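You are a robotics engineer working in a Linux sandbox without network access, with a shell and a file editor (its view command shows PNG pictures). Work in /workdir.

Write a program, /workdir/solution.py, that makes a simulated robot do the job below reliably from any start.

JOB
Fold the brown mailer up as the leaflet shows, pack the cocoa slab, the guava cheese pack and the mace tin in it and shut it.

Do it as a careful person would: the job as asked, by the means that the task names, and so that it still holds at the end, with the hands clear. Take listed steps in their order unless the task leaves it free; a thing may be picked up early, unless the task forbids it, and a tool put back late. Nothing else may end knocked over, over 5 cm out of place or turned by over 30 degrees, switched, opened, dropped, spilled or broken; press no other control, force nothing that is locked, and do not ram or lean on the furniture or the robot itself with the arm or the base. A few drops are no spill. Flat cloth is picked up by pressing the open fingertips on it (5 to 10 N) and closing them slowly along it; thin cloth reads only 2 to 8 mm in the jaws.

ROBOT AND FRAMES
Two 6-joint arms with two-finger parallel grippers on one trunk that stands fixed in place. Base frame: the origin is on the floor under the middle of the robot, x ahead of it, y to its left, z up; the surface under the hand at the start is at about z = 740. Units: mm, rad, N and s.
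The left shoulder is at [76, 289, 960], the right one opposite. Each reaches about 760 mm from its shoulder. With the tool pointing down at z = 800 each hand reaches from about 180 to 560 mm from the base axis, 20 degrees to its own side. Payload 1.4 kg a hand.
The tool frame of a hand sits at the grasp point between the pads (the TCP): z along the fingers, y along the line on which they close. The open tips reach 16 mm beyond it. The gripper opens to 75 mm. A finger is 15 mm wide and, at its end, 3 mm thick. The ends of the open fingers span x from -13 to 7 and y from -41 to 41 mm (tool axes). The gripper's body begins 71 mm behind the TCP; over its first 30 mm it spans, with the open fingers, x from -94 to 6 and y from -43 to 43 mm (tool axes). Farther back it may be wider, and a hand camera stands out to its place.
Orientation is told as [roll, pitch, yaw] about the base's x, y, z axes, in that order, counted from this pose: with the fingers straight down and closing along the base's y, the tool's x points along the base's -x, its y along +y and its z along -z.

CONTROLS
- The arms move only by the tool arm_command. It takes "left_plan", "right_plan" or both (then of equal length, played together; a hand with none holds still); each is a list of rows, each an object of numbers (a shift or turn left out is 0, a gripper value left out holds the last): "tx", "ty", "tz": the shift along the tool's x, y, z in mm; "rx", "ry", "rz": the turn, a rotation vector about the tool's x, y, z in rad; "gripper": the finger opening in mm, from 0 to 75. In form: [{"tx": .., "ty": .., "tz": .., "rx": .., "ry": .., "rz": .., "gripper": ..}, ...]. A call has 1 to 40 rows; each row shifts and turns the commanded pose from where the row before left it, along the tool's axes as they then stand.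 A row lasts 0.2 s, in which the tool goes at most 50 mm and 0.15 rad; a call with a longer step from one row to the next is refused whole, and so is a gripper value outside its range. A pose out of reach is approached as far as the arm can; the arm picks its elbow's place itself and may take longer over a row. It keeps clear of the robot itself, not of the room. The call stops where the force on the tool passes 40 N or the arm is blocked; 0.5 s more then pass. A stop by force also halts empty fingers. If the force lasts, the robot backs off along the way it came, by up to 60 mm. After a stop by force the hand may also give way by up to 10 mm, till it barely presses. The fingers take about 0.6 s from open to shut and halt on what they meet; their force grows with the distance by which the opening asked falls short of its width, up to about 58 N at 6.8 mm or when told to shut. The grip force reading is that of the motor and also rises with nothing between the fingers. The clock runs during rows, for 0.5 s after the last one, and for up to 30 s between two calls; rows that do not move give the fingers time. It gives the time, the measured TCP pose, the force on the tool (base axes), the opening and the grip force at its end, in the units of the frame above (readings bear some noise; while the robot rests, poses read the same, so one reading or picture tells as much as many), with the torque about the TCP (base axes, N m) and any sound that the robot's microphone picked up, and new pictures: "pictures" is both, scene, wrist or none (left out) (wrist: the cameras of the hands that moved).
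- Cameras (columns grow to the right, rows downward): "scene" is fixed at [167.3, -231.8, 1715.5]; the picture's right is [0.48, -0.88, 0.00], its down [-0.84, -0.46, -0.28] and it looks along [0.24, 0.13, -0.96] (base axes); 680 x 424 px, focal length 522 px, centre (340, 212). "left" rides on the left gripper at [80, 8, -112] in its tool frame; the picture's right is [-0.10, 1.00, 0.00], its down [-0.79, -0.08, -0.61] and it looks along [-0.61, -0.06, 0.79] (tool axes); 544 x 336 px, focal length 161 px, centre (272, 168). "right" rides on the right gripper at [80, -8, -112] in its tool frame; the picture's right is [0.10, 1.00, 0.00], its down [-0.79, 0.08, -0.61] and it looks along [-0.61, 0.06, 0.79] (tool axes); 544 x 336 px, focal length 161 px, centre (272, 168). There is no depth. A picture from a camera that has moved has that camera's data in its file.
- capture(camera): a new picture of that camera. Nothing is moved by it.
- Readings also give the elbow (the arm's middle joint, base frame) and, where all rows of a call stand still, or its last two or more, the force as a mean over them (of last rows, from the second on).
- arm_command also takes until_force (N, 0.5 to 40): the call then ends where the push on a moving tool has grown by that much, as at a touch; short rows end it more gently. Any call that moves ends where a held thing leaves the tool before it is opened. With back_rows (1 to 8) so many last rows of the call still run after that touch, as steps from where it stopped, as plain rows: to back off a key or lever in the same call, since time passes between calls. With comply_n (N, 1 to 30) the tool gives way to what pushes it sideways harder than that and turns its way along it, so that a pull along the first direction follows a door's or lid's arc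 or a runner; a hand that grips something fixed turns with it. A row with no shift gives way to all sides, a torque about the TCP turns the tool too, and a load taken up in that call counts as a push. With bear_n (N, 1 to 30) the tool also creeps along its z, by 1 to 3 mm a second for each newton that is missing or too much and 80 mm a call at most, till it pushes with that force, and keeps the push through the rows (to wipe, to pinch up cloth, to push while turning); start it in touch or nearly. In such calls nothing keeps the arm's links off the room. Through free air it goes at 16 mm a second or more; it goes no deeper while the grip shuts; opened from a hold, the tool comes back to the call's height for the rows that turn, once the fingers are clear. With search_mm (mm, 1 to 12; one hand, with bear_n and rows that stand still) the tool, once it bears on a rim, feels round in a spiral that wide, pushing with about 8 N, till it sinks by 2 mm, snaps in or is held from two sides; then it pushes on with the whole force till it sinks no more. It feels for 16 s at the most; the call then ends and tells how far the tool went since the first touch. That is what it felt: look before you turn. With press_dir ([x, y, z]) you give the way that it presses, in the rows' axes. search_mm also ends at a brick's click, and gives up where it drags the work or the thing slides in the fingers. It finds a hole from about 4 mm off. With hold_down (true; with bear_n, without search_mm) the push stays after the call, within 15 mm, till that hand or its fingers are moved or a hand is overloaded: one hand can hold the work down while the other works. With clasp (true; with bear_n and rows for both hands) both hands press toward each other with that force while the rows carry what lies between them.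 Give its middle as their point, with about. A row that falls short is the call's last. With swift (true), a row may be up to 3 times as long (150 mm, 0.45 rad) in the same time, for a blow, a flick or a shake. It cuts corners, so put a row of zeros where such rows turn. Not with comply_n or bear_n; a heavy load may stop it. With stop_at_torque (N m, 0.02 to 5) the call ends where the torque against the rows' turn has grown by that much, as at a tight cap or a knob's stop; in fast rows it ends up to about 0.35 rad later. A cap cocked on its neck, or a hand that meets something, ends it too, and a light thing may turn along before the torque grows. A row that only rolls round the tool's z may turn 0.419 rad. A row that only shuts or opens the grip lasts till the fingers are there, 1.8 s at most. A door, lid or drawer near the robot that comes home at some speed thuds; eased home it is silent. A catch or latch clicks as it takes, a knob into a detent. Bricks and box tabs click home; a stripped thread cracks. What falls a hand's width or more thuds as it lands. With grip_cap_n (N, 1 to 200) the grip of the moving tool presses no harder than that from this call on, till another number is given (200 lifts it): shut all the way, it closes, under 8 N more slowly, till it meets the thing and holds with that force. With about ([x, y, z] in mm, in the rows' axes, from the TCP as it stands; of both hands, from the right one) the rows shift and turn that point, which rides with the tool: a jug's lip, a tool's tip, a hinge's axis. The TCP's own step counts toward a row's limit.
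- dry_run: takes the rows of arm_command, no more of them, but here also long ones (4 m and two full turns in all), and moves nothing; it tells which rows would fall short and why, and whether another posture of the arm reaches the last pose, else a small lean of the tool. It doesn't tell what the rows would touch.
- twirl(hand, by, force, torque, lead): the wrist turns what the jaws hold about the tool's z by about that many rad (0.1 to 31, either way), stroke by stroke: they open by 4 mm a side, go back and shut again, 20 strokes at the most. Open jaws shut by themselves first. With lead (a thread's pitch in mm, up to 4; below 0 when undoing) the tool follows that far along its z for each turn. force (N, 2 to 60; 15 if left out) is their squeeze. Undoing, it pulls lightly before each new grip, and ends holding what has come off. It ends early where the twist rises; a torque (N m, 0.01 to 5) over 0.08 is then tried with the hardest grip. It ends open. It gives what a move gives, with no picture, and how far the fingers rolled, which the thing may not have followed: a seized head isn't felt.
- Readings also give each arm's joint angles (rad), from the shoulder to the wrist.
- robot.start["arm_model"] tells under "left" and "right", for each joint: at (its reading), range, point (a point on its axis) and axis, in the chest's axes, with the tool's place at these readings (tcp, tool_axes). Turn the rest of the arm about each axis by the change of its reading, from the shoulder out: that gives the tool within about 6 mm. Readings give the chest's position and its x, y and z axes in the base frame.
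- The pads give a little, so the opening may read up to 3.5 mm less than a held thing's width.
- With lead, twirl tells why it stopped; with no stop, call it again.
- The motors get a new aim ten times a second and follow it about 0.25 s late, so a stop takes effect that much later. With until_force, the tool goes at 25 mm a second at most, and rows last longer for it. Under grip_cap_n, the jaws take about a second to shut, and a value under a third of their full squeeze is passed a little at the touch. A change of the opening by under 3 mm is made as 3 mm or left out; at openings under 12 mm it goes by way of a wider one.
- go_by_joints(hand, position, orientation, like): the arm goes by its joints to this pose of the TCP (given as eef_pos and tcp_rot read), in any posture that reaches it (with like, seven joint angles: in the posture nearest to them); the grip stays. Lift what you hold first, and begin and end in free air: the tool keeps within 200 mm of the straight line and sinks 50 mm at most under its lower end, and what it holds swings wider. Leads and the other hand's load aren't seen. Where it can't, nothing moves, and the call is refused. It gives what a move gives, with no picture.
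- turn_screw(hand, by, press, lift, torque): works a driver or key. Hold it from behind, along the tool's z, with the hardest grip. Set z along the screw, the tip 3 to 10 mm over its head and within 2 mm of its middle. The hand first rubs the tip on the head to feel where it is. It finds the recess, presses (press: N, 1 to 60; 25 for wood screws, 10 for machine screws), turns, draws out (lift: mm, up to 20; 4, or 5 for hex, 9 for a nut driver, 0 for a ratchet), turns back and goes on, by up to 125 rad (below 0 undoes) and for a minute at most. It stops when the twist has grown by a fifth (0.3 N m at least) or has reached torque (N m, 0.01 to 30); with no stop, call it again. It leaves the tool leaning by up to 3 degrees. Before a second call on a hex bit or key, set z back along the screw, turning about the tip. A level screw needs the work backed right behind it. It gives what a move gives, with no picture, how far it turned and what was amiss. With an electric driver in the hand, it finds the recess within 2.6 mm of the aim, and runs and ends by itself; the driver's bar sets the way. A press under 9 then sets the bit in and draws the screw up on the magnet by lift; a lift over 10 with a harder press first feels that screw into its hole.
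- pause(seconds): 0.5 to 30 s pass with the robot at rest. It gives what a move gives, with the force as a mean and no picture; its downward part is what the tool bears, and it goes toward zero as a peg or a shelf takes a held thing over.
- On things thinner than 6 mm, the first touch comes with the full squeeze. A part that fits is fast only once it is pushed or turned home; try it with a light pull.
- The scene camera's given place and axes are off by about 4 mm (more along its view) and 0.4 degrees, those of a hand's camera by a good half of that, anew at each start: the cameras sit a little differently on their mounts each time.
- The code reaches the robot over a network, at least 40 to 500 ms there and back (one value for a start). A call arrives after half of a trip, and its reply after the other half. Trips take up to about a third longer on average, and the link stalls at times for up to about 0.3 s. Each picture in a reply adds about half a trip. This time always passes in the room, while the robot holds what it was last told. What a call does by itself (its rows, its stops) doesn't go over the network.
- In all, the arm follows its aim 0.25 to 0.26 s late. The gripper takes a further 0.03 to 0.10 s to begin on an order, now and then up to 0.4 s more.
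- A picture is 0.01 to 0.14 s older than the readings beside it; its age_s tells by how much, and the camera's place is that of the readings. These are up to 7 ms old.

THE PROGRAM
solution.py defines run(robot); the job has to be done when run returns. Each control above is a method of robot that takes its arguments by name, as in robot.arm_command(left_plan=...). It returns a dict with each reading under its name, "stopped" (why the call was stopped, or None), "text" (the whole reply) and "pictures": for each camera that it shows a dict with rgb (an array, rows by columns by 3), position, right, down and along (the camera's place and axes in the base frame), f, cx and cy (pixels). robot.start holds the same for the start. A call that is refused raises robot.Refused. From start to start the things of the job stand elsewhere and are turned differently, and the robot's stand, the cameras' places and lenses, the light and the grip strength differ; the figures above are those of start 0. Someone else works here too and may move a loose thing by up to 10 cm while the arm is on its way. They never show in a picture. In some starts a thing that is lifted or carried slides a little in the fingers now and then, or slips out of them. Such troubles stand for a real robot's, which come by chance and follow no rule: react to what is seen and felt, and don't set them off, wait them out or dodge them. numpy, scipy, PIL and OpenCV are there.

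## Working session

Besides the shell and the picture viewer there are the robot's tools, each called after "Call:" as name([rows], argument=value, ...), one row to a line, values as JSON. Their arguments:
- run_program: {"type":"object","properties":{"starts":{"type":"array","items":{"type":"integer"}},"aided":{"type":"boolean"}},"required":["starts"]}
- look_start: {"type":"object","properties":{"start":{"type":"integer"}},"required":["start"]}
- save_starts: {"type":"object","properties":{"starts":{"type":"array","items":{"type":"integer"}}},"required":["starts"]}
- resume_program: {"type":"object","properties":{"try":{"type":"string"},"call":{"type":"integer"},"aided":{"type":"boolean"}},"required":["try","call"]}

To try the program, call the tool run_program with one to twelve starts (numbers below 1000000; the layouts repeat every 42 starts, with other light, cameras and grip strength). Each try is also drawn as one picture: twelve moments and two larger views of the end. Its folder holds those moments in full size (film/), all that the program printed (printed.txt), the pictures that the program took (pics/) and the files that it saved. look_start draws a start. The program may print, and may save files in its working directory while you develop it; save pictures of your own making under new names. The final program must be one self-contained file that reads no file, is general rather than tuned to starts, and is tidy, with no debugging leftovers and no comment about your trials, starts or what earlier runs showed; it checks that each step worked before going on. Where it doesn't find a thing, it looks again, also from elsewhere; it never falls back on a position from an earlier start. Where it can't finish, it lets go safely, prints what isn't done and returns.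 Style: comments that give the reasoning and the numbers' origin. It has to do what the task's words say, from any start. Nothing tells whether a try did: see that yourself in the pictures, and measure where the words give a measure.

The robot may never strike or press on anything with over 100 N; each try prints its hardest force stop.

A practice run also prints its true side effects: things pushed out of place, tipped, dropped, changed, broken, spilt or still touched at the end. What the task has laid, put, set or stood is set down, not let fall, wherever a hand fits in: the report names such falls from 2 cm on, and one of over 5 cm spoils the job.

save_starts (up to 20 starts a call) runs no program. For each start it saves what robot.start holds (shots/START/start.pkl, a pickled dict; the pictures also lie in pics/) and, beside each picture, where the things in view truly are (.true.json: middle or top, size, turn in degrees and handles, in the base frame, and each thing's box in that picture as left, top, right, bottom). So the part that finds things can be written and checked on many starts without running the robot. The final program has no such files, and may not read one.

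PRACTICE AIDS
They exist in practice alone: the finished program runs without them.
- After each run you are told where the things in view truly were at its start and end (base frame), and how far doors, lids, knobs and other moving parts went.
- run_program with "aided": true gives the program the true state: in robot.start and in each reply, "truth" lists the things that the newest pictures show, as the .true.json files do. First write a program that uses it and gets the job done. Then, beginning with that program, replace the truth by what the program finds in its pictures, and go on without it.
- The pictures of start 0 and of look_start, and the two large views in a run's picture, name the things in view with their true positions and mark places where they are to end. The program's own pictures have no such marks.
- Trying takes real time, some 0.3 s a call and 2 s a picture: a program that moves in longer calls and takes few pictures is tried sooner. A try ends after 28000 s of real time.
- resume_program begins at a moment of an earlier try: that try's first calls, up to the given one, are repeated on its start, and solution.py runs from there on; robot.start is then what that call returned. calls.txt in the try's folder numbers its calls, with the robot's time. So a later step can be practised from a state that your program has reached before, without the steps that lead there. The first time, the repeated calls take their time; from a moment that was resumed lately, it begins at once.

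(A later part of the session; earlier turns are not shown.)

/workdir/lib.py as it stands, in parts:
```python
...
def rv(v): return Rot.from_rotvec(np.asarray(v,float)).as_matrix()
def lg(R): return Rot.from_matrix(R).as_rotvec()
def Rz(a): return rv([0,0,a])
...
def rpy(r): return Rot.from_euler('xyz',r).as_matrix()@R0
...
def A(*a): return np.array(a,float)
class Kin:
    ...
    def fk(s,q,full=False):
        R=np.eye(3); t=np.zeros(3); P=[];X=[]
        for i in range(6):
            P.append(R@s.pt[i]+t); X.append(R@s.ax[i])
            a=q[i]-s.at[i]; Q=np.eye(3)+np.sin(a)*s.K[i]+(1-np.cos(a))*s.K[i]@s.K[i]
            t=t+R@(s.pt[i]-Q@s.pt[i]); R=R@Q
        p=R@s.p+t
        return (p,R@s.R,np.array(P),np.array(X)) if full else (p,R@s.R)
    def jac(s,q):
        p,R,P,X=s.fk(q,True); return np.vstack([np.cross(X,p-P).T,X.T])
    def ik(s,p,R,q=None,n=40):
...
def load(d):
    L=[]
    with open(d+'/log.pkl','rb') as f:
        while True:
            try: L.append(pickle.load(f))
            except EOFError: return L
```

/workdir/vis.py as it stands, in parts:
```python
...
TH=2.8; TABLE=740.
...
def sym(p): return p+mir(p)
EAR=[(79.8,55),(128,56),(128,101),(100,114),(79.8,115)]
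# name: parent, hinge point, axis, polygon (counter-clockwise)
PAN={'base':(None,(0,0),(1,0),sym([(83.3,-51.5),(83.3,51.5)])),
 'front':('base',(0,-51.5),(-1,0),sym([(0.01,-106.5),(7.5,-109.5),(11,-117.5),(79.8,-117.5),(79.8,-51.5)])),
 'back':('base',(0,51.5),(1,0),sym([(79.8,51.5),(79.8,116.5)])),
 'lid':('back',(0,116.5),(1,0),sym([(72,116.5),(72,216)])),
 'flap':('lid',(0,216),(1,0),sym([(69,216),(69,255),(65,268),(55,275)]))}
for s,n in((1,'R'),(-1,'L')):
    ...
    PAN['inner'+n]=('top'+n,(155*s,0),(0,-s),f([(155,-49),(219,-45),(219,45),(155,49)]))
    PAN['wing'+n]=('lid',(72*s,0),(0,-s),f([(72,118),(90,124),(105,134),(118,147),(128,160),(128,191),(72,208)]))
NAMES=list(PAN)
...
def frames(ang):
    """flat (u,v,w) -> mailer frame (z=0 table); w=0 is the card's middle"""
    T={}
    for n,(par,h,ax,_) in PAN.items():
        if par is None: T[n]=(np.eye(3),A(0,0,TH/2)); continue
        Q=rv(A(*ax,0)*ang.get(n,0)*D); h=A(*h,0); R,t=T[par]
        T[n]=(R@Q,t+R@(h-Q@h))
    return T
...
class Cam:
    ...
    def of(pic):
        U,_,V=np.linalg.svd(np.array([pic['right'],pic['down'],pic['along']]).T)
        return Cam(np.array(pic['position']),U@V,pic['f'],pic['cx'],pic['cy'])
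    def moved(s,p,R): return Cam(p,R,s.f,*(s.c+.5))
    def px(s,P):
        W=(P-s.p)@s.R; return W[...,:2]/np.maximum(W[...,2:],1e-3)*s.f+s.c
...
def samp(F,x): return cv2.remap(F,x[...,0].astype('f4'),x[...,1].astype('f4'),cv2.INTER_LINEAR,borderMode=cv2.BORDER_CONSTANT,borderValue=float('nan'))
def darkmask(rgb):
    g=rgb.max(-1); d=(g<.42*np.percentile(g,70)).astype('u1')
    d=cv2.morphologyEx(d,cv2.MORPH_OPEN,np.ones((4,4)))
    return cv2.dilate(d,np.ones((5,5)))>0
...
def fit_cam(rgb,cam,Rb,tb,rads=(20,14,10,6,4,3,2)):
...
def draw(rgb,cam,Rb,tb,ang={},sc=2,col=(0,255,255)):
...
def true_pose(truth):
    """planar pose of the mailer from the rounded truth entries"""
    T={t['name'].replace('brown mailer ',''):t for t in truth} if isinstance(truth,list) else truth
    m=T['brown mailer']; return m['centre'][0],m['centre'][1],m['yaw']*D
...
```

Call:
run_program(starts=[34,13], aided=true)

```text
start 34: the program ran to its end; ended at 66 s after 28 calls; force stops 0; side effects: none; picture: runs/009_start34/film.png
truly, at the start (base frame, mm): brown mailer middle [341.0, 49.0, 741.0], turned -81.0 degrees; cocoa slab middle [543.0, 255.0, 748.0], turned -61.0 degrees; brown mailer inside top [345.0, 50.0, 743.0], turned -81.0 degrees; guava cheese pack middle [552.0, 411.0, 748.0], turned -31.0 degrees; mace tin middle [595.0, -233.0, 748.0], turned -163.0 degrees; brown mailer right wall top middle [365.0, -101.0, 741.0], turned to -0.0 degrees (shut 90.0, open 0.0); brown mailer right outer wall middle [359.0, -65.0, 741.0], turned to -0.0 degrees (shut 90.0, open 0.0); brown mailer right front ear middle [276.0, -65.0, 741.0], turned to -0.0 degrees (shut 90.0, open 0.0); brown mailer right inner wall middle [370.0, -135.0, 741.0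], turned to -0.0 degrees (shut 90.0, open 0.0); brown mailer right back ear middle [439.0, -39.0, 741.0], turned to 0.0 degrees (shut 90.0, open 0.0); brown mailer front wall middle [259.0, 36.0, 741.0], turned to 0.0 degrees (shut 90.0, open 0.0); brown mailer left inner wall middle [313.0, 234.0, 741.0], turned to -0.0 degrees (shut 90.0, open 0.0); brown mailer left wall top middle [318.0, 199.0, 741.0], turned to -0.0 degrees (shut 90.0, open 0.0); brown mailer left outer wall middle [324.0, 164.0, 741.0], turned to -0.0 degrees (shut 90.0, open 0.0); brown mailer back wall middle [425.0, 62.0, 741.0], turned to -0.0 degrees (shut 90.0, open 0.0); brown mailer left front ear middle [244.0, 138.0, 741.0], turned to -0.0 degrees (shut 90.0, open 0.0)
truly, at the end (base frame, mm): brown mailer middle [341.0, 49.0, 741.0], turned -81.0 degrees; cocoa slab middle [543.0, 255.0, 748.0], turned -61.0 degrees; brown mailer inside top [345.0, 50.0, 743.0], turned -81.0 degrees; guava cheese pack middle [552.0, 411.0, 748.0], turned -31.0 degrees; mace tin middle [595.0, -233.0, 748.0], turned -163.0 degrees; brown mailer left outer wall middle [324.0, 164.0, 741.0], turned to -0.0 degrees (shut 90.0, open 0.0); brown mailer left back ear middle [407.0, 164.0, 741.0], turned to 0.0 degrees (shut 90.0, open 0.0); brown mailer left wall top middle [318.0, 199.0, 741.0], turned to -0.0 degrees (shut 90.0, open 0.0); brown mailer left inner wall middle [313.0, 234.0, 741.0], turned to -0.0 degrees (shut 90.0, open 0.0); brown mailer back wall middle [425.0, 62.0, 741.0], turned to -0.0 degrees (shut 90.0, open 0.0); brown mailer right inner wall middle [370.0, -135.0, 741.0], turned to -0.0 degrees (shut 90.0, open 0.0); brown mailer right wall top middle [365.0, -101.0, 741.0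], turned to -0.0 degrees (shut 90.0, open 0.0); brown mailer left front ear middle [244.0, 138.0, 741.0], turned to -0.0 degrees (shut 90.0, open 0.0); brown mailer right front ear middle [276.0, -65.0, 741.0], turned to -0.0 degrees (shut 90.0, open 0.0); brown mailer left lid wing middle [491.0, 170.0, 741.0], turned to 0.0 degrees (shut 90.0, open 0.0); brown mailer right outer wall middle [359.0, -65.0, 741.0], turned to -0.0 degrees (shut 90.0, open 0.0)
truly, parts that move: brown mailer right wall top turns from 90 (shut) to 0 (open) degrees: -0 at the start, -0 to -0 on the way, -0 at the end; brown mailer right outer wall turns from 90 (shut) to 0 (open) degrees: -0 at the start, -0 to -0 on the way, -0 at the end; brown mailer right front ear turns from 90 (shut) to 0 (open) degrees: -0 at the start, -0 to -0 on the way, -0 at the end; brown mailer right inner wall turns from 90 (shut) to 0 (open) degrees: -0 at the start, -0 to -0 on the way, -0 at the end; brown mailer right back ear turns from 90 (shut) to 0 (open) degrees: 0 at the start, 0 to 0 on the way, 0 at the end; brown mailer front wall turns from 90 (shut) to 0 (open) degrees: 0 at the start, 0 to 0 on the way, 0 at the end; brown mailer left inner wall turns from 90 (shut) to 0 (open) degrees: -0 at the start, -0 to -0 on the way, -0 at the end; brown mailer left wall top turns from 90 (shut) to 0 (open) degrees: -0 at the start, -0 to -0 on the way, -0 at the end

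start 13: the program ran to its end; ended at 67 s after 28 calls; force stops 0; side effects: none; picture: runs/009_start13/film.png
truly, at the start (base frame, mm): brown mailer middle [337.0, 82.0, 741.0], turned -71.0 degrees; cocoa slab middle [307.0, 332.0, 748.0], turned -24.0 degrees; brown mailer inside top [341.0, 83.0, 743.0], turned -71.0 degrees; guava cheese pack middle [550.0, 353.0, 748.0], turned -17.0 degrees; mace tin middle [541.0, -138.0, 748.0], turned 147.0 degrees; brown mailer right front ear middle [293.0, -42.0, 741.0], turned to -0.0 degrees (shut 90.0, open 0.0); brown mailer left wall top middle [288.0, 225.0, 741.0], turned to -0.0 degrees (shut 90.0, open 0.0); brown mailer left inner wall middle [276.0, 258.0, 741.0], turned to -0.0 degrees (shut 90.0, open 0.0); brown mailer left outer wall middle [300.0, 191.0, 741.0], turned to -0.0 degrees (shut 90.0, open 0.0); brown mailer left back ear middle [382.0, 206.0, 741.0], turned to 0.0 degrees (shut 90.0, open 0.0); brown mailer front wall middle [258.0, 55.0, 741.0], turned to 0.0 degrees (shut 90.0, open 0.0); brown mailer right outer wall middle [375.0, -28.0, 741.0], turned to -0.0 degrees (shut 90.0, open 0.0); brown mailer right wall top middle [387.0, -62.0, 741.0], turned to -0.0 degrees (shut 90.0, open 0.0); brown mailer left front ear middle [226.0, 152.0, 741.0], turned to -0.0 degrees (shut 90.0, open 0.0); brown mailer right inner wall middle [398.0, -95.0, 741.0], turned to -0.0 degrees (shut 90.0, open 0.0); brown mailer left lid wing middle [463.0, 227.0, 741.0], turned to 0.0 degrees (shut 90.0, open 0.0)
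truly, at the end (base frame, mm): brown mailer middle [337.0, 82.0, 741.0], turned -71.0 degrees; cocoa slab middle [307.0, 332.0, 748.0], turned -24.0 degrees; brown mailer inside top [341.0, 83.0, 743.0], turned -71.0 degrees; guava cheese pack middle [550.0, 353.0, 748.0], turned -17.0 degrees; mace tin middle [541.0, -138.0, 748.0], turned 147.0 degrees; brown mailer left back ear middle [382.0, 206.0, 741.0], turned to 0.0 degrees (shut 90.0, open 0.0); brown mailer back wall middle [417.0, 109.0, 741.0], turned to -0.0 degrees (shut 90.0, open 0.0); brown mailer left outer wall middle [300.0, 191.0, 741.0], turned to -0.0 degrees (shut 90.0, open 0.0); brown mailer left wall top middle [288.0, 225.0, 741.0], turned to -0.0 degrees (shut 90.0, open 0.0); brown mailer left lid wing middle [463.0, 227.0, 741.0], turned to 0.0 degrees (shut 90.0, open 0.0); brown mailer lid middle [495.0, 136.0, 741.0], turned to -0.0 degrees (shut 90.0, open 0.0); brown mailer left front ear middle [226.0, 152.0, 741.0], turned to -0.0 degrees (shut 90.0, open 0.0); brown mailer right front ear middle [293.0, -42.0, 741.0], turned to -0.0 degrees (shut 90.0, open 0.0); brown mailer left inner wall middle [276.0, 258.0, 741.0], turned to -0.0 degrees (shut 90.0, open 0.0); brown mailer front wall middle [258.0, 55.0, 741.0], turned to 0.0 degrees (shut 90.0, open 0.0); brown mailer right inner wall middle [398.0, -95.0, 741.0], turned to -0.0 degrees (shut 90.0, open 0.0)
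truly, parts that move: brown mailer right front ear turns from 90 (shut) to 0 (open) degrees: -0 at the start, -0 to -0 on the way, -0 at the end; brown mailer left wall top turns from 90 (shut) to 0 (open) degrees: -0 at the start, -0 to -0 on the way, -0 at the end; brown mailer left inner wall turns from 90 (shut) to 0 (open) degrees: -0 at the start, -0 to -0 on the way, -0 at the end; brown mailer left outer wall turns from 90 (shut) to 0 (open) degrees: -0 at the start, -0 to -0 on the way, -0 at the end; brown mailer left back ear turns from 90 (shut) to 0 (open) degrees: 0 at the start, 0 to 0 on the way, 0 at the end; brown mailer front wall turns from 90 (shut) to 0 (open) degrees: 0 at the start, 0 to 0 on the way, 0 at the end; brown mailer right outer wall turns from 90 (shut) to 0 (open) degrees: -0 at the start, -0 to -0 on the way, -0 at the end; brown mailer right wall top turns from 90 (shut) to 0 (open) degrees: -0 at the start, -0 to -0 on the way, -0 at the end
```

```bash
cd /workdir; cat > tmp/cal1.py <<'E'
import sys; sys.path.insert(0,'/workdir')
from vis import *
np.set_printoptions(precision=1,suppress=True,linewidth=200)
out={}
for run in ['runs/009_start34','runs/009_start13']:
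  L=load(run); x,y,a=true_pose(L[0]['truth']); Rb=Rz(a); tb=A(x,y,TABLE); ims=[]
  for h in('left','right'):
    z=[]
    for k,d in enumerate(L[3:]):
        pic=d['pictures'][h]; c0=Cam.of(pic)
        c,info=fit_cam(pic['rgb'],c0,Rb,tb)
        p=np.array(d[h+'_eef_pos'])+rpy(d[h+'_tcp_rot'])@A(0,0,16)
        tip=c.p+c.R@c0.R.T@(p-c0.p)
        z.append(np.r_[len(info['r']),10*info['r'].std(),tip-p,info['z'][3:]*.573])
        out[run,h,k]=(d,c0,c,info,Rb,tb)
        if k in(0,1,2) and run.endswith('34'): ims.append(draw(pic['rgb'],c,Rb,tb,sc=1.2))
    z=np.array(z); print(run,h); print(z[:8]); print('med',np.median(z,0),'\nmad',1.48*np.median(abs(z-np.median(z,0)),0))
  if ims: cv2.imwrite('tmp/a.png',np.vstack([np.hstack(ims[:3]),np.hstack(ims[3:])])[...,::-1])
pickle.dump(out,open('tmp/cal1.pkl','wb'))
E
time python3 tmp/cal1.py
```

```text
runs/009_start34 left
[[242.    3.7  -2.9   3.   -3.    0.5   1.4  -1.4]
 [244.    3.7  -4.    6.6  -5.1   1.8   2.1  -1.9]
 [170.    4.3  -6.4  -1.   -1.4   1.7   2.5  -2.1]
 [195.    3.8  -4.2   3.9   3.6   1.4   2.6  -2. ]
 [267.    4.   -4.6  -0.8  -2.4   0.8   1.7  -1.9]
 [210.    3.8  -0.4   9.5  -0.3   1.    1.5  -1.7]
 [173.    3.9  -3.8   1.6   4.1   0.9   2.7  -2.1]
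 [243.    4.   -3.8   4.7  -0.8   0.7   1.6  -2.1]]
med [211.    3.8  -3.6   4.7  -1.2   1.3   1.9  -2. ] 
mad [29.6  0.3  1.3  2.9  2.2  0.8  0.5  0.2]
runs/009_start34 right
[[207.    4.    2.3 -11.6   4.4  -3.5   2.   -1.2]
 [232.    3.4   0.5 -14.4  -2.2  -3.1   2.4  -1.5]
 [214.    3.9  -0.9  -8.8  -3.8  -2.8   3.8  -1.2]
 [201.    3.3  -0.9 -12.2  -3.2  -2.8   3.3  -1.6]
 [239.    3.9  -0.6 -14.   -3.2  -3.6   3.4  -1.2]
 [279.    3.5  -1.  -10.6  -9.4  -1.7   4.   -1.3]
 [128.    3.   -0.8 -11.7   1.9  -3.1   2.7  -1.2]
 [222.    3.2  -1.3 -13.3  -1.1  -3.    2.8  -1.5]]
med [217.    3.8  -0.6 -13.   -2.5  -2.8   3.1  -1.4] 
mad [42.2  0.4  1.5  3.6  3.5  0.7  0.7  0.3]
runs/009_start13 left
[[233.    3.3  -0.5   3.1 -10.5   1.2   3.7  -0.1]
 [209.    3.7   0.7  11.8 -11.7   2.3   3.2  -0. ]
 [156.    4.3  -4.4   4.3  -9.4   2.    3.9  -0.2]
 [188.    4.5  -3.1  12.3  -3.7   2.9   2.7  -0.4]
 [217.    4.4  -1.5   2.1 -13.2   1.2   3.7  -0.4]
 [140.    3.    1.6  11.5  -7.6   3.2   3.   -0.1]
 [168.    4.4  -3.8   8.3  -2.6   2.4   3.1  -0.5]
 [211.    3.4  -1.7   8.4  -8.4   2.2   3.4  -0.6]]
med [199.5   4.   -0.7   9.1  -9.1   2.4   3.3  -0.3] 
mad [25.9  0.7  2.3  3.5  2.2  0.5  0.4  0.2]
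runs/009_start13 right
[[234.    4.6  -2.2  -2.1  -3.5   1.3   1.   -2.3]
 [219.    3.6  -0.8  -1.8  -0.8   1.4   1.1  -1.2]
 [192.    3.8  -0.5  -0.5   2.2   1.4   1.4  -0.8]
 [212.    3.4  -0.6  -1.   -0.5   1.6   1.2  -1.3]
 [242.    3.8  -2.7  -0.2   1.    1.1   1.5  -1. ]
 [274.    3.3  -3.6   0.6   0.8   1.7   1.1   0.3]
 [170.    3.6  -2.2  -1.5  -2.3   1.7   1.1  -1.9]
 [221.    4.1  -3.   -0.6  -2.5   1.5   1.3  -1.3]]
med [221.5   3.6  -2.2  -1.   -0.9   1.5   1.2  -1.1] 
mad [34.   0.4  1.5  1.2  2.2  0.3  0.3  0.6]
real	0m6.168s
user	0m5.229s
sys	0m0.469s
```

View /workdir/tmp/a.png

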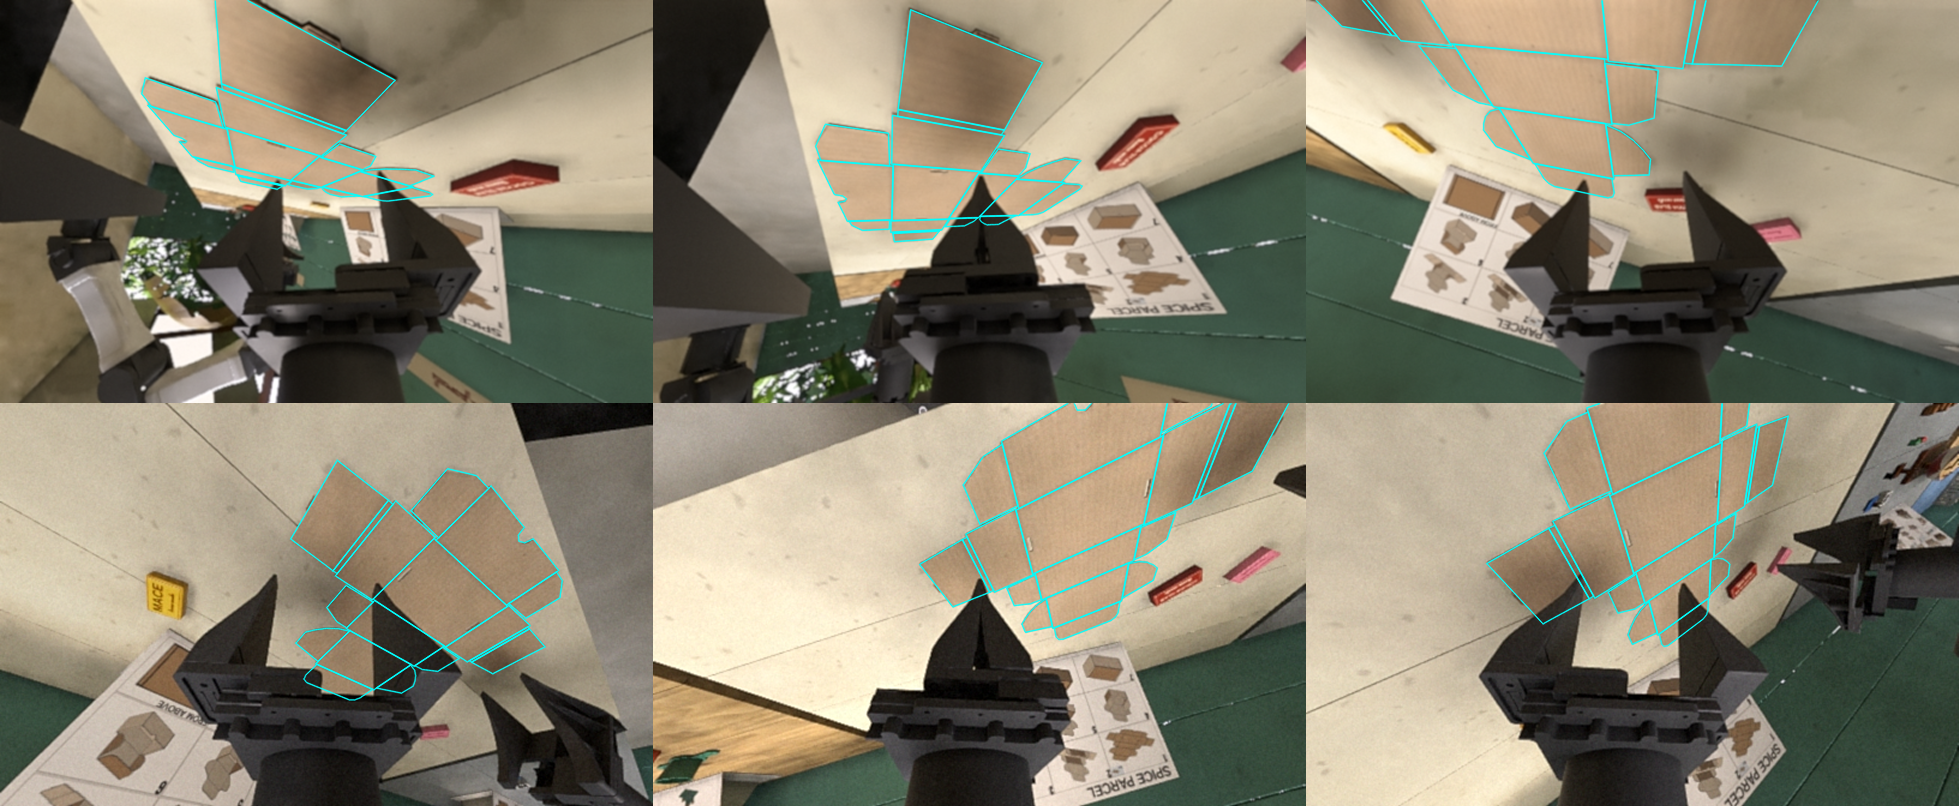

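```bash
cd /workdir
cat > tmp/cal2.py <<'E'
import sys; sys.path.insert(0,'/workdir')
from vis import *
from scipy.optimize import least_squares
np.set_printoptions(precision=2,suppress=True,linewidth=200)
out=pickle.load(open('tmp/cal1.pkl','rb'))
def grav(K,q):
    p,R,P,X=K.fk(q,True)
    # point masses: upper arm, forearm, wrist, hand
    M=[(1,1.2,(P[1]+P[2])/2),(2,1.0,(P[2]+P[3])/2),(3,.45,P[3]),(4,.4,P[4]),(5,.7,p+R@A(-44,0,-90))]
    t=np.zeros(6)
    for last,m,c in M:
        for i in range(last+1): t[i]+=X[i]@np.cross((c-P[i])/1000,A(0,0,-9.81*m))
    return t
acc={}
for run in ['runs/009_start34','runs/009_start13']:
  L=load(run)
  for h in('left','right'):
    K=Kin(L[0]['arm_model'][h]); S=[v for k,v in out.items() if k[:2]==(run,h) and len(v[3]['r'])>80]
    Q=[]
    for d,c0,c,info,Rb,tb in S:
        p,R=np.array(d[h+'_eef_pos']),rpy(d[h+'_tcp_rot']); q=np.array(d[h+'_joint angles'])[[0,1,3,4,5,6]]
        Q.append((q,p,R,grav(K,q)))
    def pred(x,k,mode):
        q,p,R,g=Q[k]; c0=S[k][1]
        dq=x[:6]*.01+(x[15:21]*.01*g if mode>0 else 0)+(x[21:27]*.01*np.tanh(g/.1) if mode>1 else 0)
        p0,Ra=K.fk(q); p1,Rb_=K.fk(q+dq); dR=Rb_@Ra.T
        R1=dR@c0.R; return c0.moved(p1+dR@(c0.p-p0)+R1@x[6:9],R1@rv(x[9:12]*.01))
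    for mode in(0,1,2):
        def res(x):
            r=[]
            for k,(d,c0,c,info,Rb,tb) in enumerate(S):
                cc=pred(x,k,mode); Pw=info['P'][::3]@(Rz(x[14]*.01)@Rb).T+tb+A(x[12],x[13],0)
                r.append(((cc.px(Pw)-info['x'][::3])*info['n'][::3]).sum(1))
            return np.r_[np.concatenate(r),x/np.r_[[4]*6,[1.5]*3,[.3]*3,.4,.4,.5,[1]*6,[1]*6]*2]
        f=least_squares(res,np.zeros(27),loss='soft_l1'); x=f.x; E=[]
        for k,(d,c0,c,info,Rb,tb) in enumerate(S):
            cc=pred(x,k,mode); t=c0.R.T@(Q[k][1]+Q[k][2]@A(0,0,16)-c0.p)
            a=c.p+c.R@t; a=Rz(x[14]*.01)@(a-tb)+tb+A(x[12],x[13],0)
            E.append(np.r_[a-(cc.p+cc.R@t),lg(Rz(x[14]*.01)@c.R@cc.R.T)/D])
        E=np.array(E)
        print(run[-2:],h,mode,'rms px %.2f'%f.fun[:-27].std(),'tip mad',1.48*np.median(abs(E),0),'max',abs(E).max(0)[:3]); print('     off',x[:6],'mount',x[6:12],'blank',x[12:15],'sag',x[15:21],'play',x[21:27])
E
time python3 tmp/cal2.py
```

```text
34 left 0 rms px 0.66 tip mad [0.72 1.02 0.55 0.12 0.09 0.17] max [1.82 1.96 1.56]
     off [-0.25 -0.08  1.12  4.29 -0.22 -4.26] mount [-2.95  0.05 -4.94  0.01  0.03  0.08] blank [-13.73   2.04  -0.06] sag [0. 0. 0. 0. 0. 0.] play [0. 0. 0. 0. 0. 0.]
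34 left 1 rms px 0.64 tip mad [0.53 1.09 0.36 0.14 0.14 0.18] max [2.04 1.64 1.38]
     off [-0.1   0.27  0.12  4.6  -0.26 -4.05] mount [-2.93 -0.95 -3.71 -0.01  0.03  0.07] blank [-11.65   0.61  -0.02] sag [ 0.   -0.03  0.01  0.61  0.73  0.  ] play [0. 0. 0. 0. 0. 0.]
34 left 2 rms px 0.62 tip mad [0.49 1.03 0.39 0.13 0.11 0.18] max [1.81 1.6  1.43]
     off [-0.14  0.18  0.13  3.97 -0.4  -4.1 ] mount [-2.9  -0.94 -3.61 -0.01  0.03  0.07] blank [-11.59   0.69  -0.03] sag [ 0.   -0.02  0.01  0.65 -0.39  0.  ] play [0.   0.01 0.01 0.65 0.43 0.01]
34 right 0 rms px 0.69 tip mad [0.95 0.91 0.87 0.23 0.26 0.17] max [2.24 1.96 1.8 ]
     off [-0.54 -0.63  1.94  4.75  2.81  3.74] mount [-0.79  1.87 -2.15  0.23 -0.06  0.  ] blank [-9.08 -0.93 -2.48] sag [0. 0. 0. 0. 0. 0.] play [0. 0. 0. 0. 0. 0.]
34 right 1 rms px 0.66 tip mad [0.55 1.25 0.87 0.24 0.17 0.17] max [1.91 1.77 1.68]
     off [-0.79 -0.75  0.82  4.74  2.96  3.96] mount [-0.98  0.86 -0.94  0.21 -0.02  0.04] blank [-6.02 -0.71 -2.95] sag [0.   0.02 0.08 0.96 0.05 0.  ] play [0. 0. 0. 0. 0. 0.]
34 right 2 rms px 0.63 tip mad [0.57 1.16 0.89 0.23 0.16 0.17] max [1.92 1.66 1.69]
     off [-0.73 -0.52  0.79  0.29  3.03  4.01] mount [-0.98  1.05 -1.09  0.16  0.03  0.08] blank [-5.75 -0.71 -2.97] sag [-0.    0.01  0.08  0.66 -1.71  0.  ] play [ 0.   -0.03  0.05  4.51  0.43  0.01]
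13 left 0 rms px 0.70 tip mad [0.71 0.87 0.44 0.2  0.13 0.11] max [1.19 1.54 2.  ]
     off [ 0.57 -0.15  1.79  5.12  2.16 -0.05] mount [ 1.8  -2.65 -0.02  0.06  0.1   0.02] blank [-16.4    0.14   0.56] sag [0. 0. 0. 0. 0. 0.] play [0. 0. 0. 0. 0. 0.]
13 left 1 rms px 0.66 tip mad [0.67 0.82 0.47 0.15 0.12 0.11] max [1.09 1.75 1.82]
     off [ 0.36 -0.1   1.21  5.36  2.02  0.05] mount [ 1.64 -3.29  0.79  0.02  0.15  0.03] blank [-15.07   0.13   0.89] sag [-0.   -0.02  0.05  0.32  1.14 -0.  ] play [0. 0. 0. 0. 0. 0.]
13 left 2 rms px 0.66 tip mad [0.7  0.81 0.44 0.15 0.12 0.11] max [1.04 1.89 1.84]
     off [ 0.35 -0.04  1.08  4.84  1.98  0.04] mount [ 1.65 -3.29  0.79  0.01  0.15  0.03] blank [-14.93   0.13   0.88] sag [-0.   -0.02  0.05  0.32  0.55 -0.  ] play [ 0.   -0.    0.06  0.54  0.19 -0.02]
13 right 0 rms px 0.70 tip mad [1.27 0.84 0.86 0.4  0.34 0.18] max [2.35 1.69 3.02]
     off [-1.72 -0.55  1.35 -0.47 -3.62  2.14] mount [ 0.5  -0.85  2.85  0.01 -0.14 -0.11] blank [ 0.12  2.57 -0.85] sag [0. 0. 0. 0. 0. 0.] play [0. 0. 0. 0. 0. 0.]
13 right 1 rms px 0.68 tip mad [0.88 0.91 1.01 0.39 0.31 0.19] max [2.4  1.93 2.92]
     off [-1.91 -2.02  1.78 -0.8  -3.47  2.29] mount [ 0.32 -1.35  3.57 -0.02 -0.07 -0.05] blank [ 0.11  1.53 -1.21] sag [-0.    0.1   0.04  0.81 -0.06  0.  ] play [0. 0. 0. 0. 0. 0.]
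13 right 2 rms px 0.67 tip mad [0.86 0.99 1.06 0.36 0.31 0.2 ] max [2.3  1.9  2.91]
     off [-1.89 -1.9   1.73 -2.42 -3.49  2.3 ] mount [ 0.36 -1.28  3.55 -0.03 -0.07 -0.05] blank [ 0.11  1.57 -1.2 ] sag [-0.    0.1   0.03  0.7  -0.7   0.  ] play [-0.   -0.09  0.08  1.65  0.2   0.01]
real	0m36.702s
user	0m51.617s
sys	0m0.340s
```

```bash
cd /workdir
cat > tmp/cal3.py <<'E'
import sys; sys.path.insert(0,'/workdir')
from vis import *
np.set_printoptions(precision=1,suppress=True,linewidth=200)
out=pickle.load(open('tmp/cal1.pkl','rb'))
# high-res ortho mosaic from hand pictures, right half + mirrored
S=4; U,V=np.meshgrid(np.arange(-10,235,1/S)+.5/S,np.arange(290,-130,-1/S)-.5/S)
acc=np.zeros(U.shape+(3,)); wsum=np.zeros(U.shape)
for (run,h,k),(d,c0,c,info,Rb,tb) in out.items():
    if len(info['r'])<150: continue
    rgb=d['pictures'][h]['rgb']; m=~darkmask(rgb); f=rgb/np.median(rgb[m],0)
    for s in(1,-1):
        P=np.stack([U*s,V,U*0+TH],-1)@Rb.T+tb; x=c.px(P); dist=np.linalg.norm(P-c.p,axis=-1); z=(P-c.p)@c.R[:,2]
        w=np.nan_to_num(samp(m.astype('f4'),x))*(z>20)*((c.p[2]-TABLE)/dist)**4*(100/np.maximum(z,60))**4
        acc+=np.nan_to_num(samp(f.astype('f4'),x))*w[...,None]; wsum+=w
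im=np.clip((acc/wsum[...,None]-.5)*380,0,255).astype('u1')
for n,v in PAN.items():
    p=np.array(v[3],float); cv2.polylines(im,[np.round((np.c_[(p[:,0]+10)*S,(290-p[:,1])*S]-.5)*8).astype('i4')],True,(0,0,255),1,cv2.LINE_AA,3)
for v in range(0,240,20): cv2.putText(im,'|%d'%v,((v+10)*S-2,12),0,.4,(255,0,0))
for v in range(-120,290,20): cv2.putText(im,'_%d'%v,(0,(290-v)*S),0,.4,(255,0,0))
im=np.ascontiguousarray(np.rot90(im)); 
tips=[]
for run in ['runs/009_start34','runs/009_start13']:
  for h in('left','right'):
    for par in(0,1):
        st=np.array([v[0]['pictures'][h]['rgb'] for k,v in out.items() if k[:2]==(run,h) and k[2]%2==par]); mx=np.percentile(st,80,0).astype('u1')
        d,c0=out[run,h,par][:2]; p,R=np.array(d[h+'_eef_pos']),rpy(d[h+'_tcp_rot'])
        for y in ([-37.5,37.5] if par==0 else [0]):
            x=c0.px(p+R@A(0,y,16)); x0,y0=np.round(x).astype(int)-17
            t=cv2.resize(mx[y0:y0+35,x0:x0+35],None,fx=4,fy=4,interpolation=cv2.INTER_CUBIC)
            for xx,col in((-6,(255,0,0)),(0,(0,255,0)),(6,(0,0,255))): cv2.circle(t,tuple(np.round((c0.px(p+R@A(xx,y,16))-[x0,y0]+.5)*4-.5).astype(int)),2,col,-1)
            tips.append(t)
cv2.imwrite('tmp/a.png',np.vstack([im,np.hstack(tips)])[...,::-1])
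E
time python3 tmp/cal3.py
```

```text
real	0m47.893s
user	0m43.881s
sys	0m4.349s
```

View /workdir/tmp/a.png

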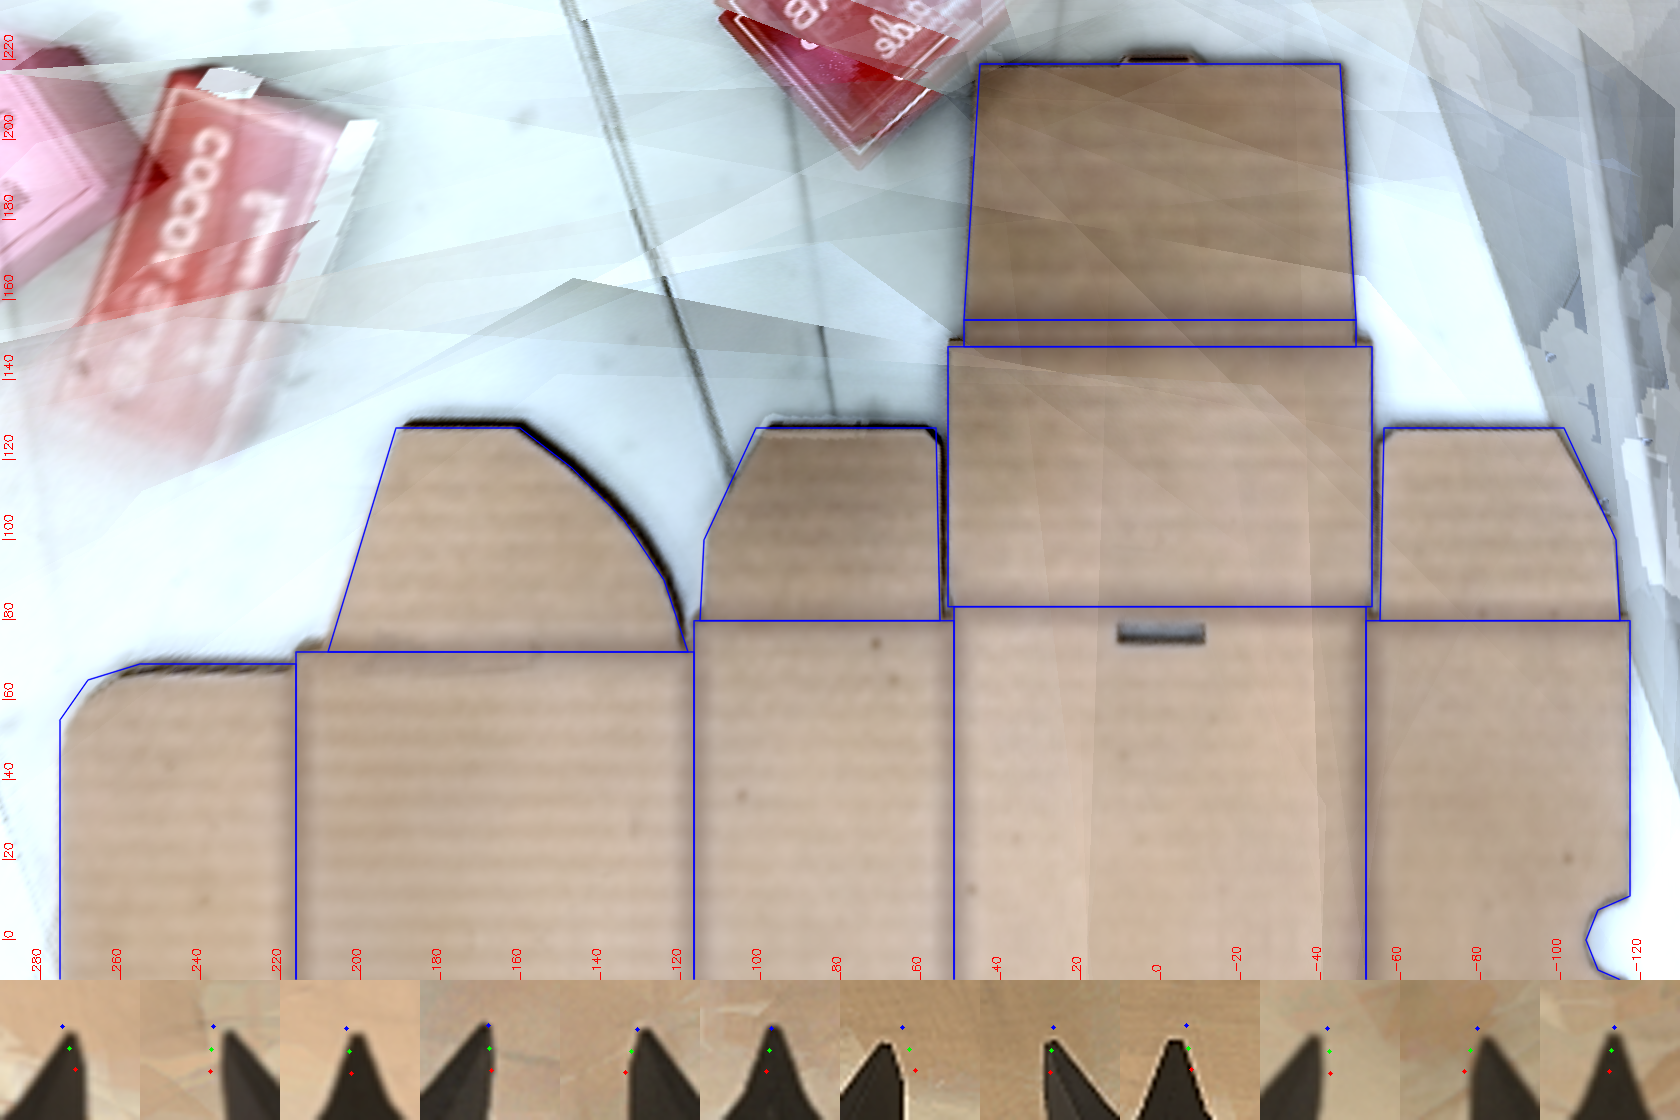

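```bash
cd /workdir; python3 - <<'E'
s=open('vis.py').read()
s=s.replace("EAR=[(79.8,55),(128,56),(128,101),(100,114),(79.8,115)]","EAR=[(79.8,55),(127.7,55.5),(127.7,99.5),(100,114),(79.8,114.5)]")
s=s.replace("(69,216),(69,255),(65,268),(55,275)","(68.5,216),(68.5,256),(63.5,268),(53,274.7)").replace("(128,191),(72,208)","(128,190.3),(72,207.5)")
s+='''
def apex(rgb,x,r=11):
    x0,y0=np.round(x).astype(int)-r; g=rgb[y0:y0+2*r+1,x0:x0+2*r+1].astype('f4').mean(-1)
    g=cv2.resize(g,None,fx=4,fy=4,interpolation=cv2.INTER_CUBIC); bg=np.median(g[:20]); fg=np.percentile(g[-20:],10)
    if fg>.55*bg: return None
    n,lab=cv2.connectedComponents((g<(bg+fg)/2).astype('u1')); k=np.bincount(lab[-1],minlength=2)[1:].argmax()+1
    ys,xs=np.nonzero(lab==k)
    if len(ys)<50 or ys.min()<4: return None
    top=ys<ys.min()+8
    if np.ptp(xs[top])>32: return None
    return (A(xs[top].mean(),ys.min())+.5)/4-.5+[x0,y0]
'''
open('vis.py','w').write(s)
E
cat > tmp/tips.py <<'E'
import sys; sys.path.insert(0,'/workdir')
from vis import *
np.set_printoptions(precision=2,suppress=True,linewidth=200)
E={}
for s in range(42):
    d=pickle.load(open(f'shots/{s}/start.pkl','rb'))
    for h in('left','right'):
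        c=Cam.of(d['pictures'][h]); p,R=np.array(d[h+'_eef_pos']),rpy(d[h+'_tcp_rot'])
        E.setdefault(h+'m',[]).append(np.r_[R.T@(c.p-p),lg(R.T@c.R)/D])
        for y in(-1,1):
            x=c.px(p+R@A(4,y*38.5,16)); a=apex(d['pictures'][h]['rgb'],x)
            if a is not None: E.setdefault((h,y),[]).append(a-x)
for k,v in E.items(): print(k,len(v),np.median(v,0),np.std(v,0))
E
python3 tmp/tips.py
```

```text
leftm 42 [  78.03    8.49 -111.11  -28.45  -31.37   91.78] [0.19 0.14 0.16 0.07 0.07 0.05]
('left', -1) 42 [-0.01 -0.32] [1.54 1.46]
('left', 1) 36 [ 1.54 -0.61] [3.36 2.05]
rightm 42 [  79.58   -6.91 -110.88  -30.56  -27.71   81.1 ] [0.19 0.17 0.15 0.06 0.06 0.05]
('right', -1) 42 [-0.55 -1.96] [1.93 1.69]
('right', 1) 42 [ 1.71 -1.82] [2.08 1.6 ]
```

```bash
cd /workdir
cat > arm.py <<'E'
from vis import *
from scipy.optimize import least_squares
KP=A(80,80,80,12,12,12)
PRIOR=np.r_[.02,.015,.02,.05,.04,.04, 12,5,5, 2,2,2.5, .005,.005,.005, .003,.003]
class Arm:
    def __init__(s,h,start):
        s.h=h; s.s=1 if h=='left' else -1; s.K=Kin(start['arm_model'][h]); s.x=np.zeros(17)
        c=Cam.of(start['pictures'][h]); s.cam0=c; s.mR=rpy(start[h+'_tcp_rot']).T@c.R; s.mp=A(80,8*s.s,-112)
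        s.q=s.K.at.copy(); s.trim=np.zeros(3)
    def read(s,r): return np.array(r[s.h+'_eef_pos']),rpy(r[s.h+'_tcp_rot']),np.array(r[s.h+'_joint angles'])[[0,1,3,4,5,6]]
    def dq(s,q,x=None):
        x=s.x if x is None else x
        p,R,P,X=s.K.fk(q,True); c=p+R@A(-44,0,-110); d=x[:6].copy()
        for i in(3,4): d[i]+=(.007+x[12+i])*X[i]@np.cross((c-P[i])/1000,A(0,0,-10))
        return d
    def true(s,rd,x=None):
        x=s.x if x is None else x; p,R,q=rd
        p0,Ra=s.K.fk(q); p1,Rb=s.K.fk(q+s.dq(q,x)); dR=Rb@Ra.T
        return p1+dR@(p-p0)+x[6:9]+s.trim,dR@R
    def cam(s,rd,x=None):
        x=s.x if x is None else x; p,R=s.true(rd,x)
        return s.cam0.moved(p+R@(s.mp+x[9:12]),R@s.mR@rv(x[12:15]))
    def tool_of(s,cam):
        R=cam.R@(s.mR@rv(s.x[12:15])).T; return cam.p-R@(s.mp+s.x[9:12]),R
    def solve(s,p,R,F=None,off=(0,0,16),q0=None):
        """command that puts the true tool at (p,R), pushing with F at tool point off"""
        q,e=s.K.ik(p-s.x[6:9]-s.trim,R,s.q if q0 is None else q0)
        qc=q-s.dq(q)
        if F is not None:
            F=np.asarray(F,float); qc=qc+s.K.jac(q).T@np.r_[F,np.cross(R@A(*off),F)]/1000/KP
        m=min((qc-s.K.rng[:,0]).min(),(s.K.rng[:,1]-qc).min(),qc[2]-.12)
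        return s.K.fk(qc),q,e,m
    def tips(s,rgb,gap):
        c=s.cam0.moved(s.mp,s.mR); out=[]
        for y in([-1,1] if gap>20 else [0]):
            P=A(6,y*(gap/2+1.7),16); a=apex(rgb,c.px(P))
            if a is not None: out.append((P,a))
        return out
    def calibrate(s,views,tips):
        """views: (reading, measured camera, information matrix)"""
        Ws=[]
        for rd,c,H in views:
            t=c.R@s.mR.T@(A(0,0,-20)-s.mp); G=np.eye(6); G[:3,3:]=-.01*np.cross(np.eye(3),t)
            C=G@np.linalg.inv(H/10)@G.T+np.diag(A(.8,.8,.7,.35,.35,.3)**2); Ws.append(np.linalg.inv(np.linalg.cholesky(C)))
        t0=s.mR.T@(A(0,0,-20)-s.mp)
        def res(x):
            r=[x/PRIOR]
            for (rd,c,H),W in zip(views,Ws):
                m=s.cam(rd,x); r.append(W@np.r_[c.p+c.R@t0-m.p-m.R@t0,100*lg(c.R@m.R.T)])
            c=s.cam0.moved(s.mp+x[9:12],s.mR@rv(x[12:15]))
            for P,a in tips: r.append((c.px(P)-a)/(.15*np.sqrt(len(tips))))
            return np.concatenate(r)
        f=least_squares(res,s.x,loss='soft_l1',f_scale=2,x_scale=PRIOR,max_nfev=15); s.x=f.x; return f
E
cat > tmp/cal4.py <<'E'
import sys; sys.path.insert(0,'/workdir')
from arm import *
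np.set_printoptions(precision=3,suppress=True,linewidth=200)
for run in ['runs/009_start34','runs/009_start13']:
  L=load(run); x,y,a=true_pose(L[0]['truth']); Rb=Rz(a); tb=A(x,y,TABLE); X={}
  for h in('left','right'):
    ar=Arm(h,L[0]); V=[];T=[]
    for d in L[3:]:
        rd=ar.read(d); c,info=fit_cam(d['pictures'][h]['rgb'],ar.cam(rd),Rb,tb)
        if len(info['r'])>80: V.append((rd,c,info['H']))
        T+=ar.tips(d['pictures'][h]['rgb'],d[h+'_finger_gap'])
    for n in(8,99):
      ar.x*=0; f=ar.calibrate(V[:n],T); X[h]=ar.x
      E=np.array([(lambda p,R,p2,R2:p+R@A(0,0,16)-p2-R2@A(0,0,16))(*ar.tool_of(c),*ar.true(rd)) for rd,c,H in V])
      print(h,len(V),len(T),ar.x,'\n   ',E.std(0),abs(E).max(0),f.fun[-2*len(T):].std()*.15*np.sqrt(len(T)))
  pickle.dump(X,open('tmp/calib%s.pkl'%run[-2:],'wb'))
E
time python3 tmp/cal4.py
```

```text
left 26 39 [-0.002 -0.004  0.004  0.048 -0.003 -0.038 11.92  -0.801 -0.402  0.745 -1.749 -1.139  0.001 -0.001  0.002  0.     0.001] 
    [0.78  0.94  0.607] [2.672 1.83  1.672] 0.20280437860136485
left 26 39 [-0.002 -0.001  0.002  0.048 -0.002 -0.039 11.502 -0.996 -0.1    0.974 -1.87  -1.172 -0.     0.     0.002  0.     0.001] 
    [0.755 0.912 0.615] [2.478 1.664 1.815] 0.21817389746511506
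right 26 37 [ 0.016 -0.004  0.025  0.037  0.032  0.037 16.532 -4.091  4.381 -0.355  0.323  0.337  0.001  0.001  0.     0.001 -0.   ] 
    [0.968 0.705 0.678] [2.349 1.901 1.689] 0.2399002674223852
right 26 37 [ 0.018 -0.005  0.016  0.048  0.032  0.036 16.538 -5.018  1.695 -0.176  0.301  0.086  0.001  0.001  0.001  0.    -0.001] 
    [0.758 0.706 0.541] [1.724 1.368 1.238] 0.2576634920969334
left 26 39 [ 0.014 -0.008  0.014  0.057  0.021  0.002 17.158  2.017 -1.116 -0.241  2.657  3.683  0.002  0.002  0.001 -0.001  0.001] 
    [0.564 0.775 0.594] [1.648 2.051 1.311] 0.8116441419413704
left 26 39 [ 0.014 -0.005  0.013  0.057  0.021  0.003 16.793  2.249 -0.472 -0.308  2.657  3.879  0.002  0.001  0.002 -0.001  0.002] 
    [0.538 0.792 0.572] [1.225 1.838 1.428] 0.8073594708419156
right 26 39 [-0.011  0.003  0.01  -0.013 -0.03   0.021 -0.478 -3.758  4.415 -1.018  1.323  5.477 -0.002 -0.    -0.001 -0.001 -0.   ] 
    [1.088 0.754 0.804] [2.59  1.592 1.55 ] 0.2356155998224863
right 26 39 [-0.009 -0.     0.006 -0.004 -0.032  0.021  0.747 -4.711  2.034 -0.845  1.367  5.387 -0.002 -0.001 -0.001 -0.    -0.002] 
    [0.904 0.737 0.718] [1.869 1.558 2.137] 0.24370998366030483
real	0m15.475s
user	0m14.797s
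sys	0m0.347s
```

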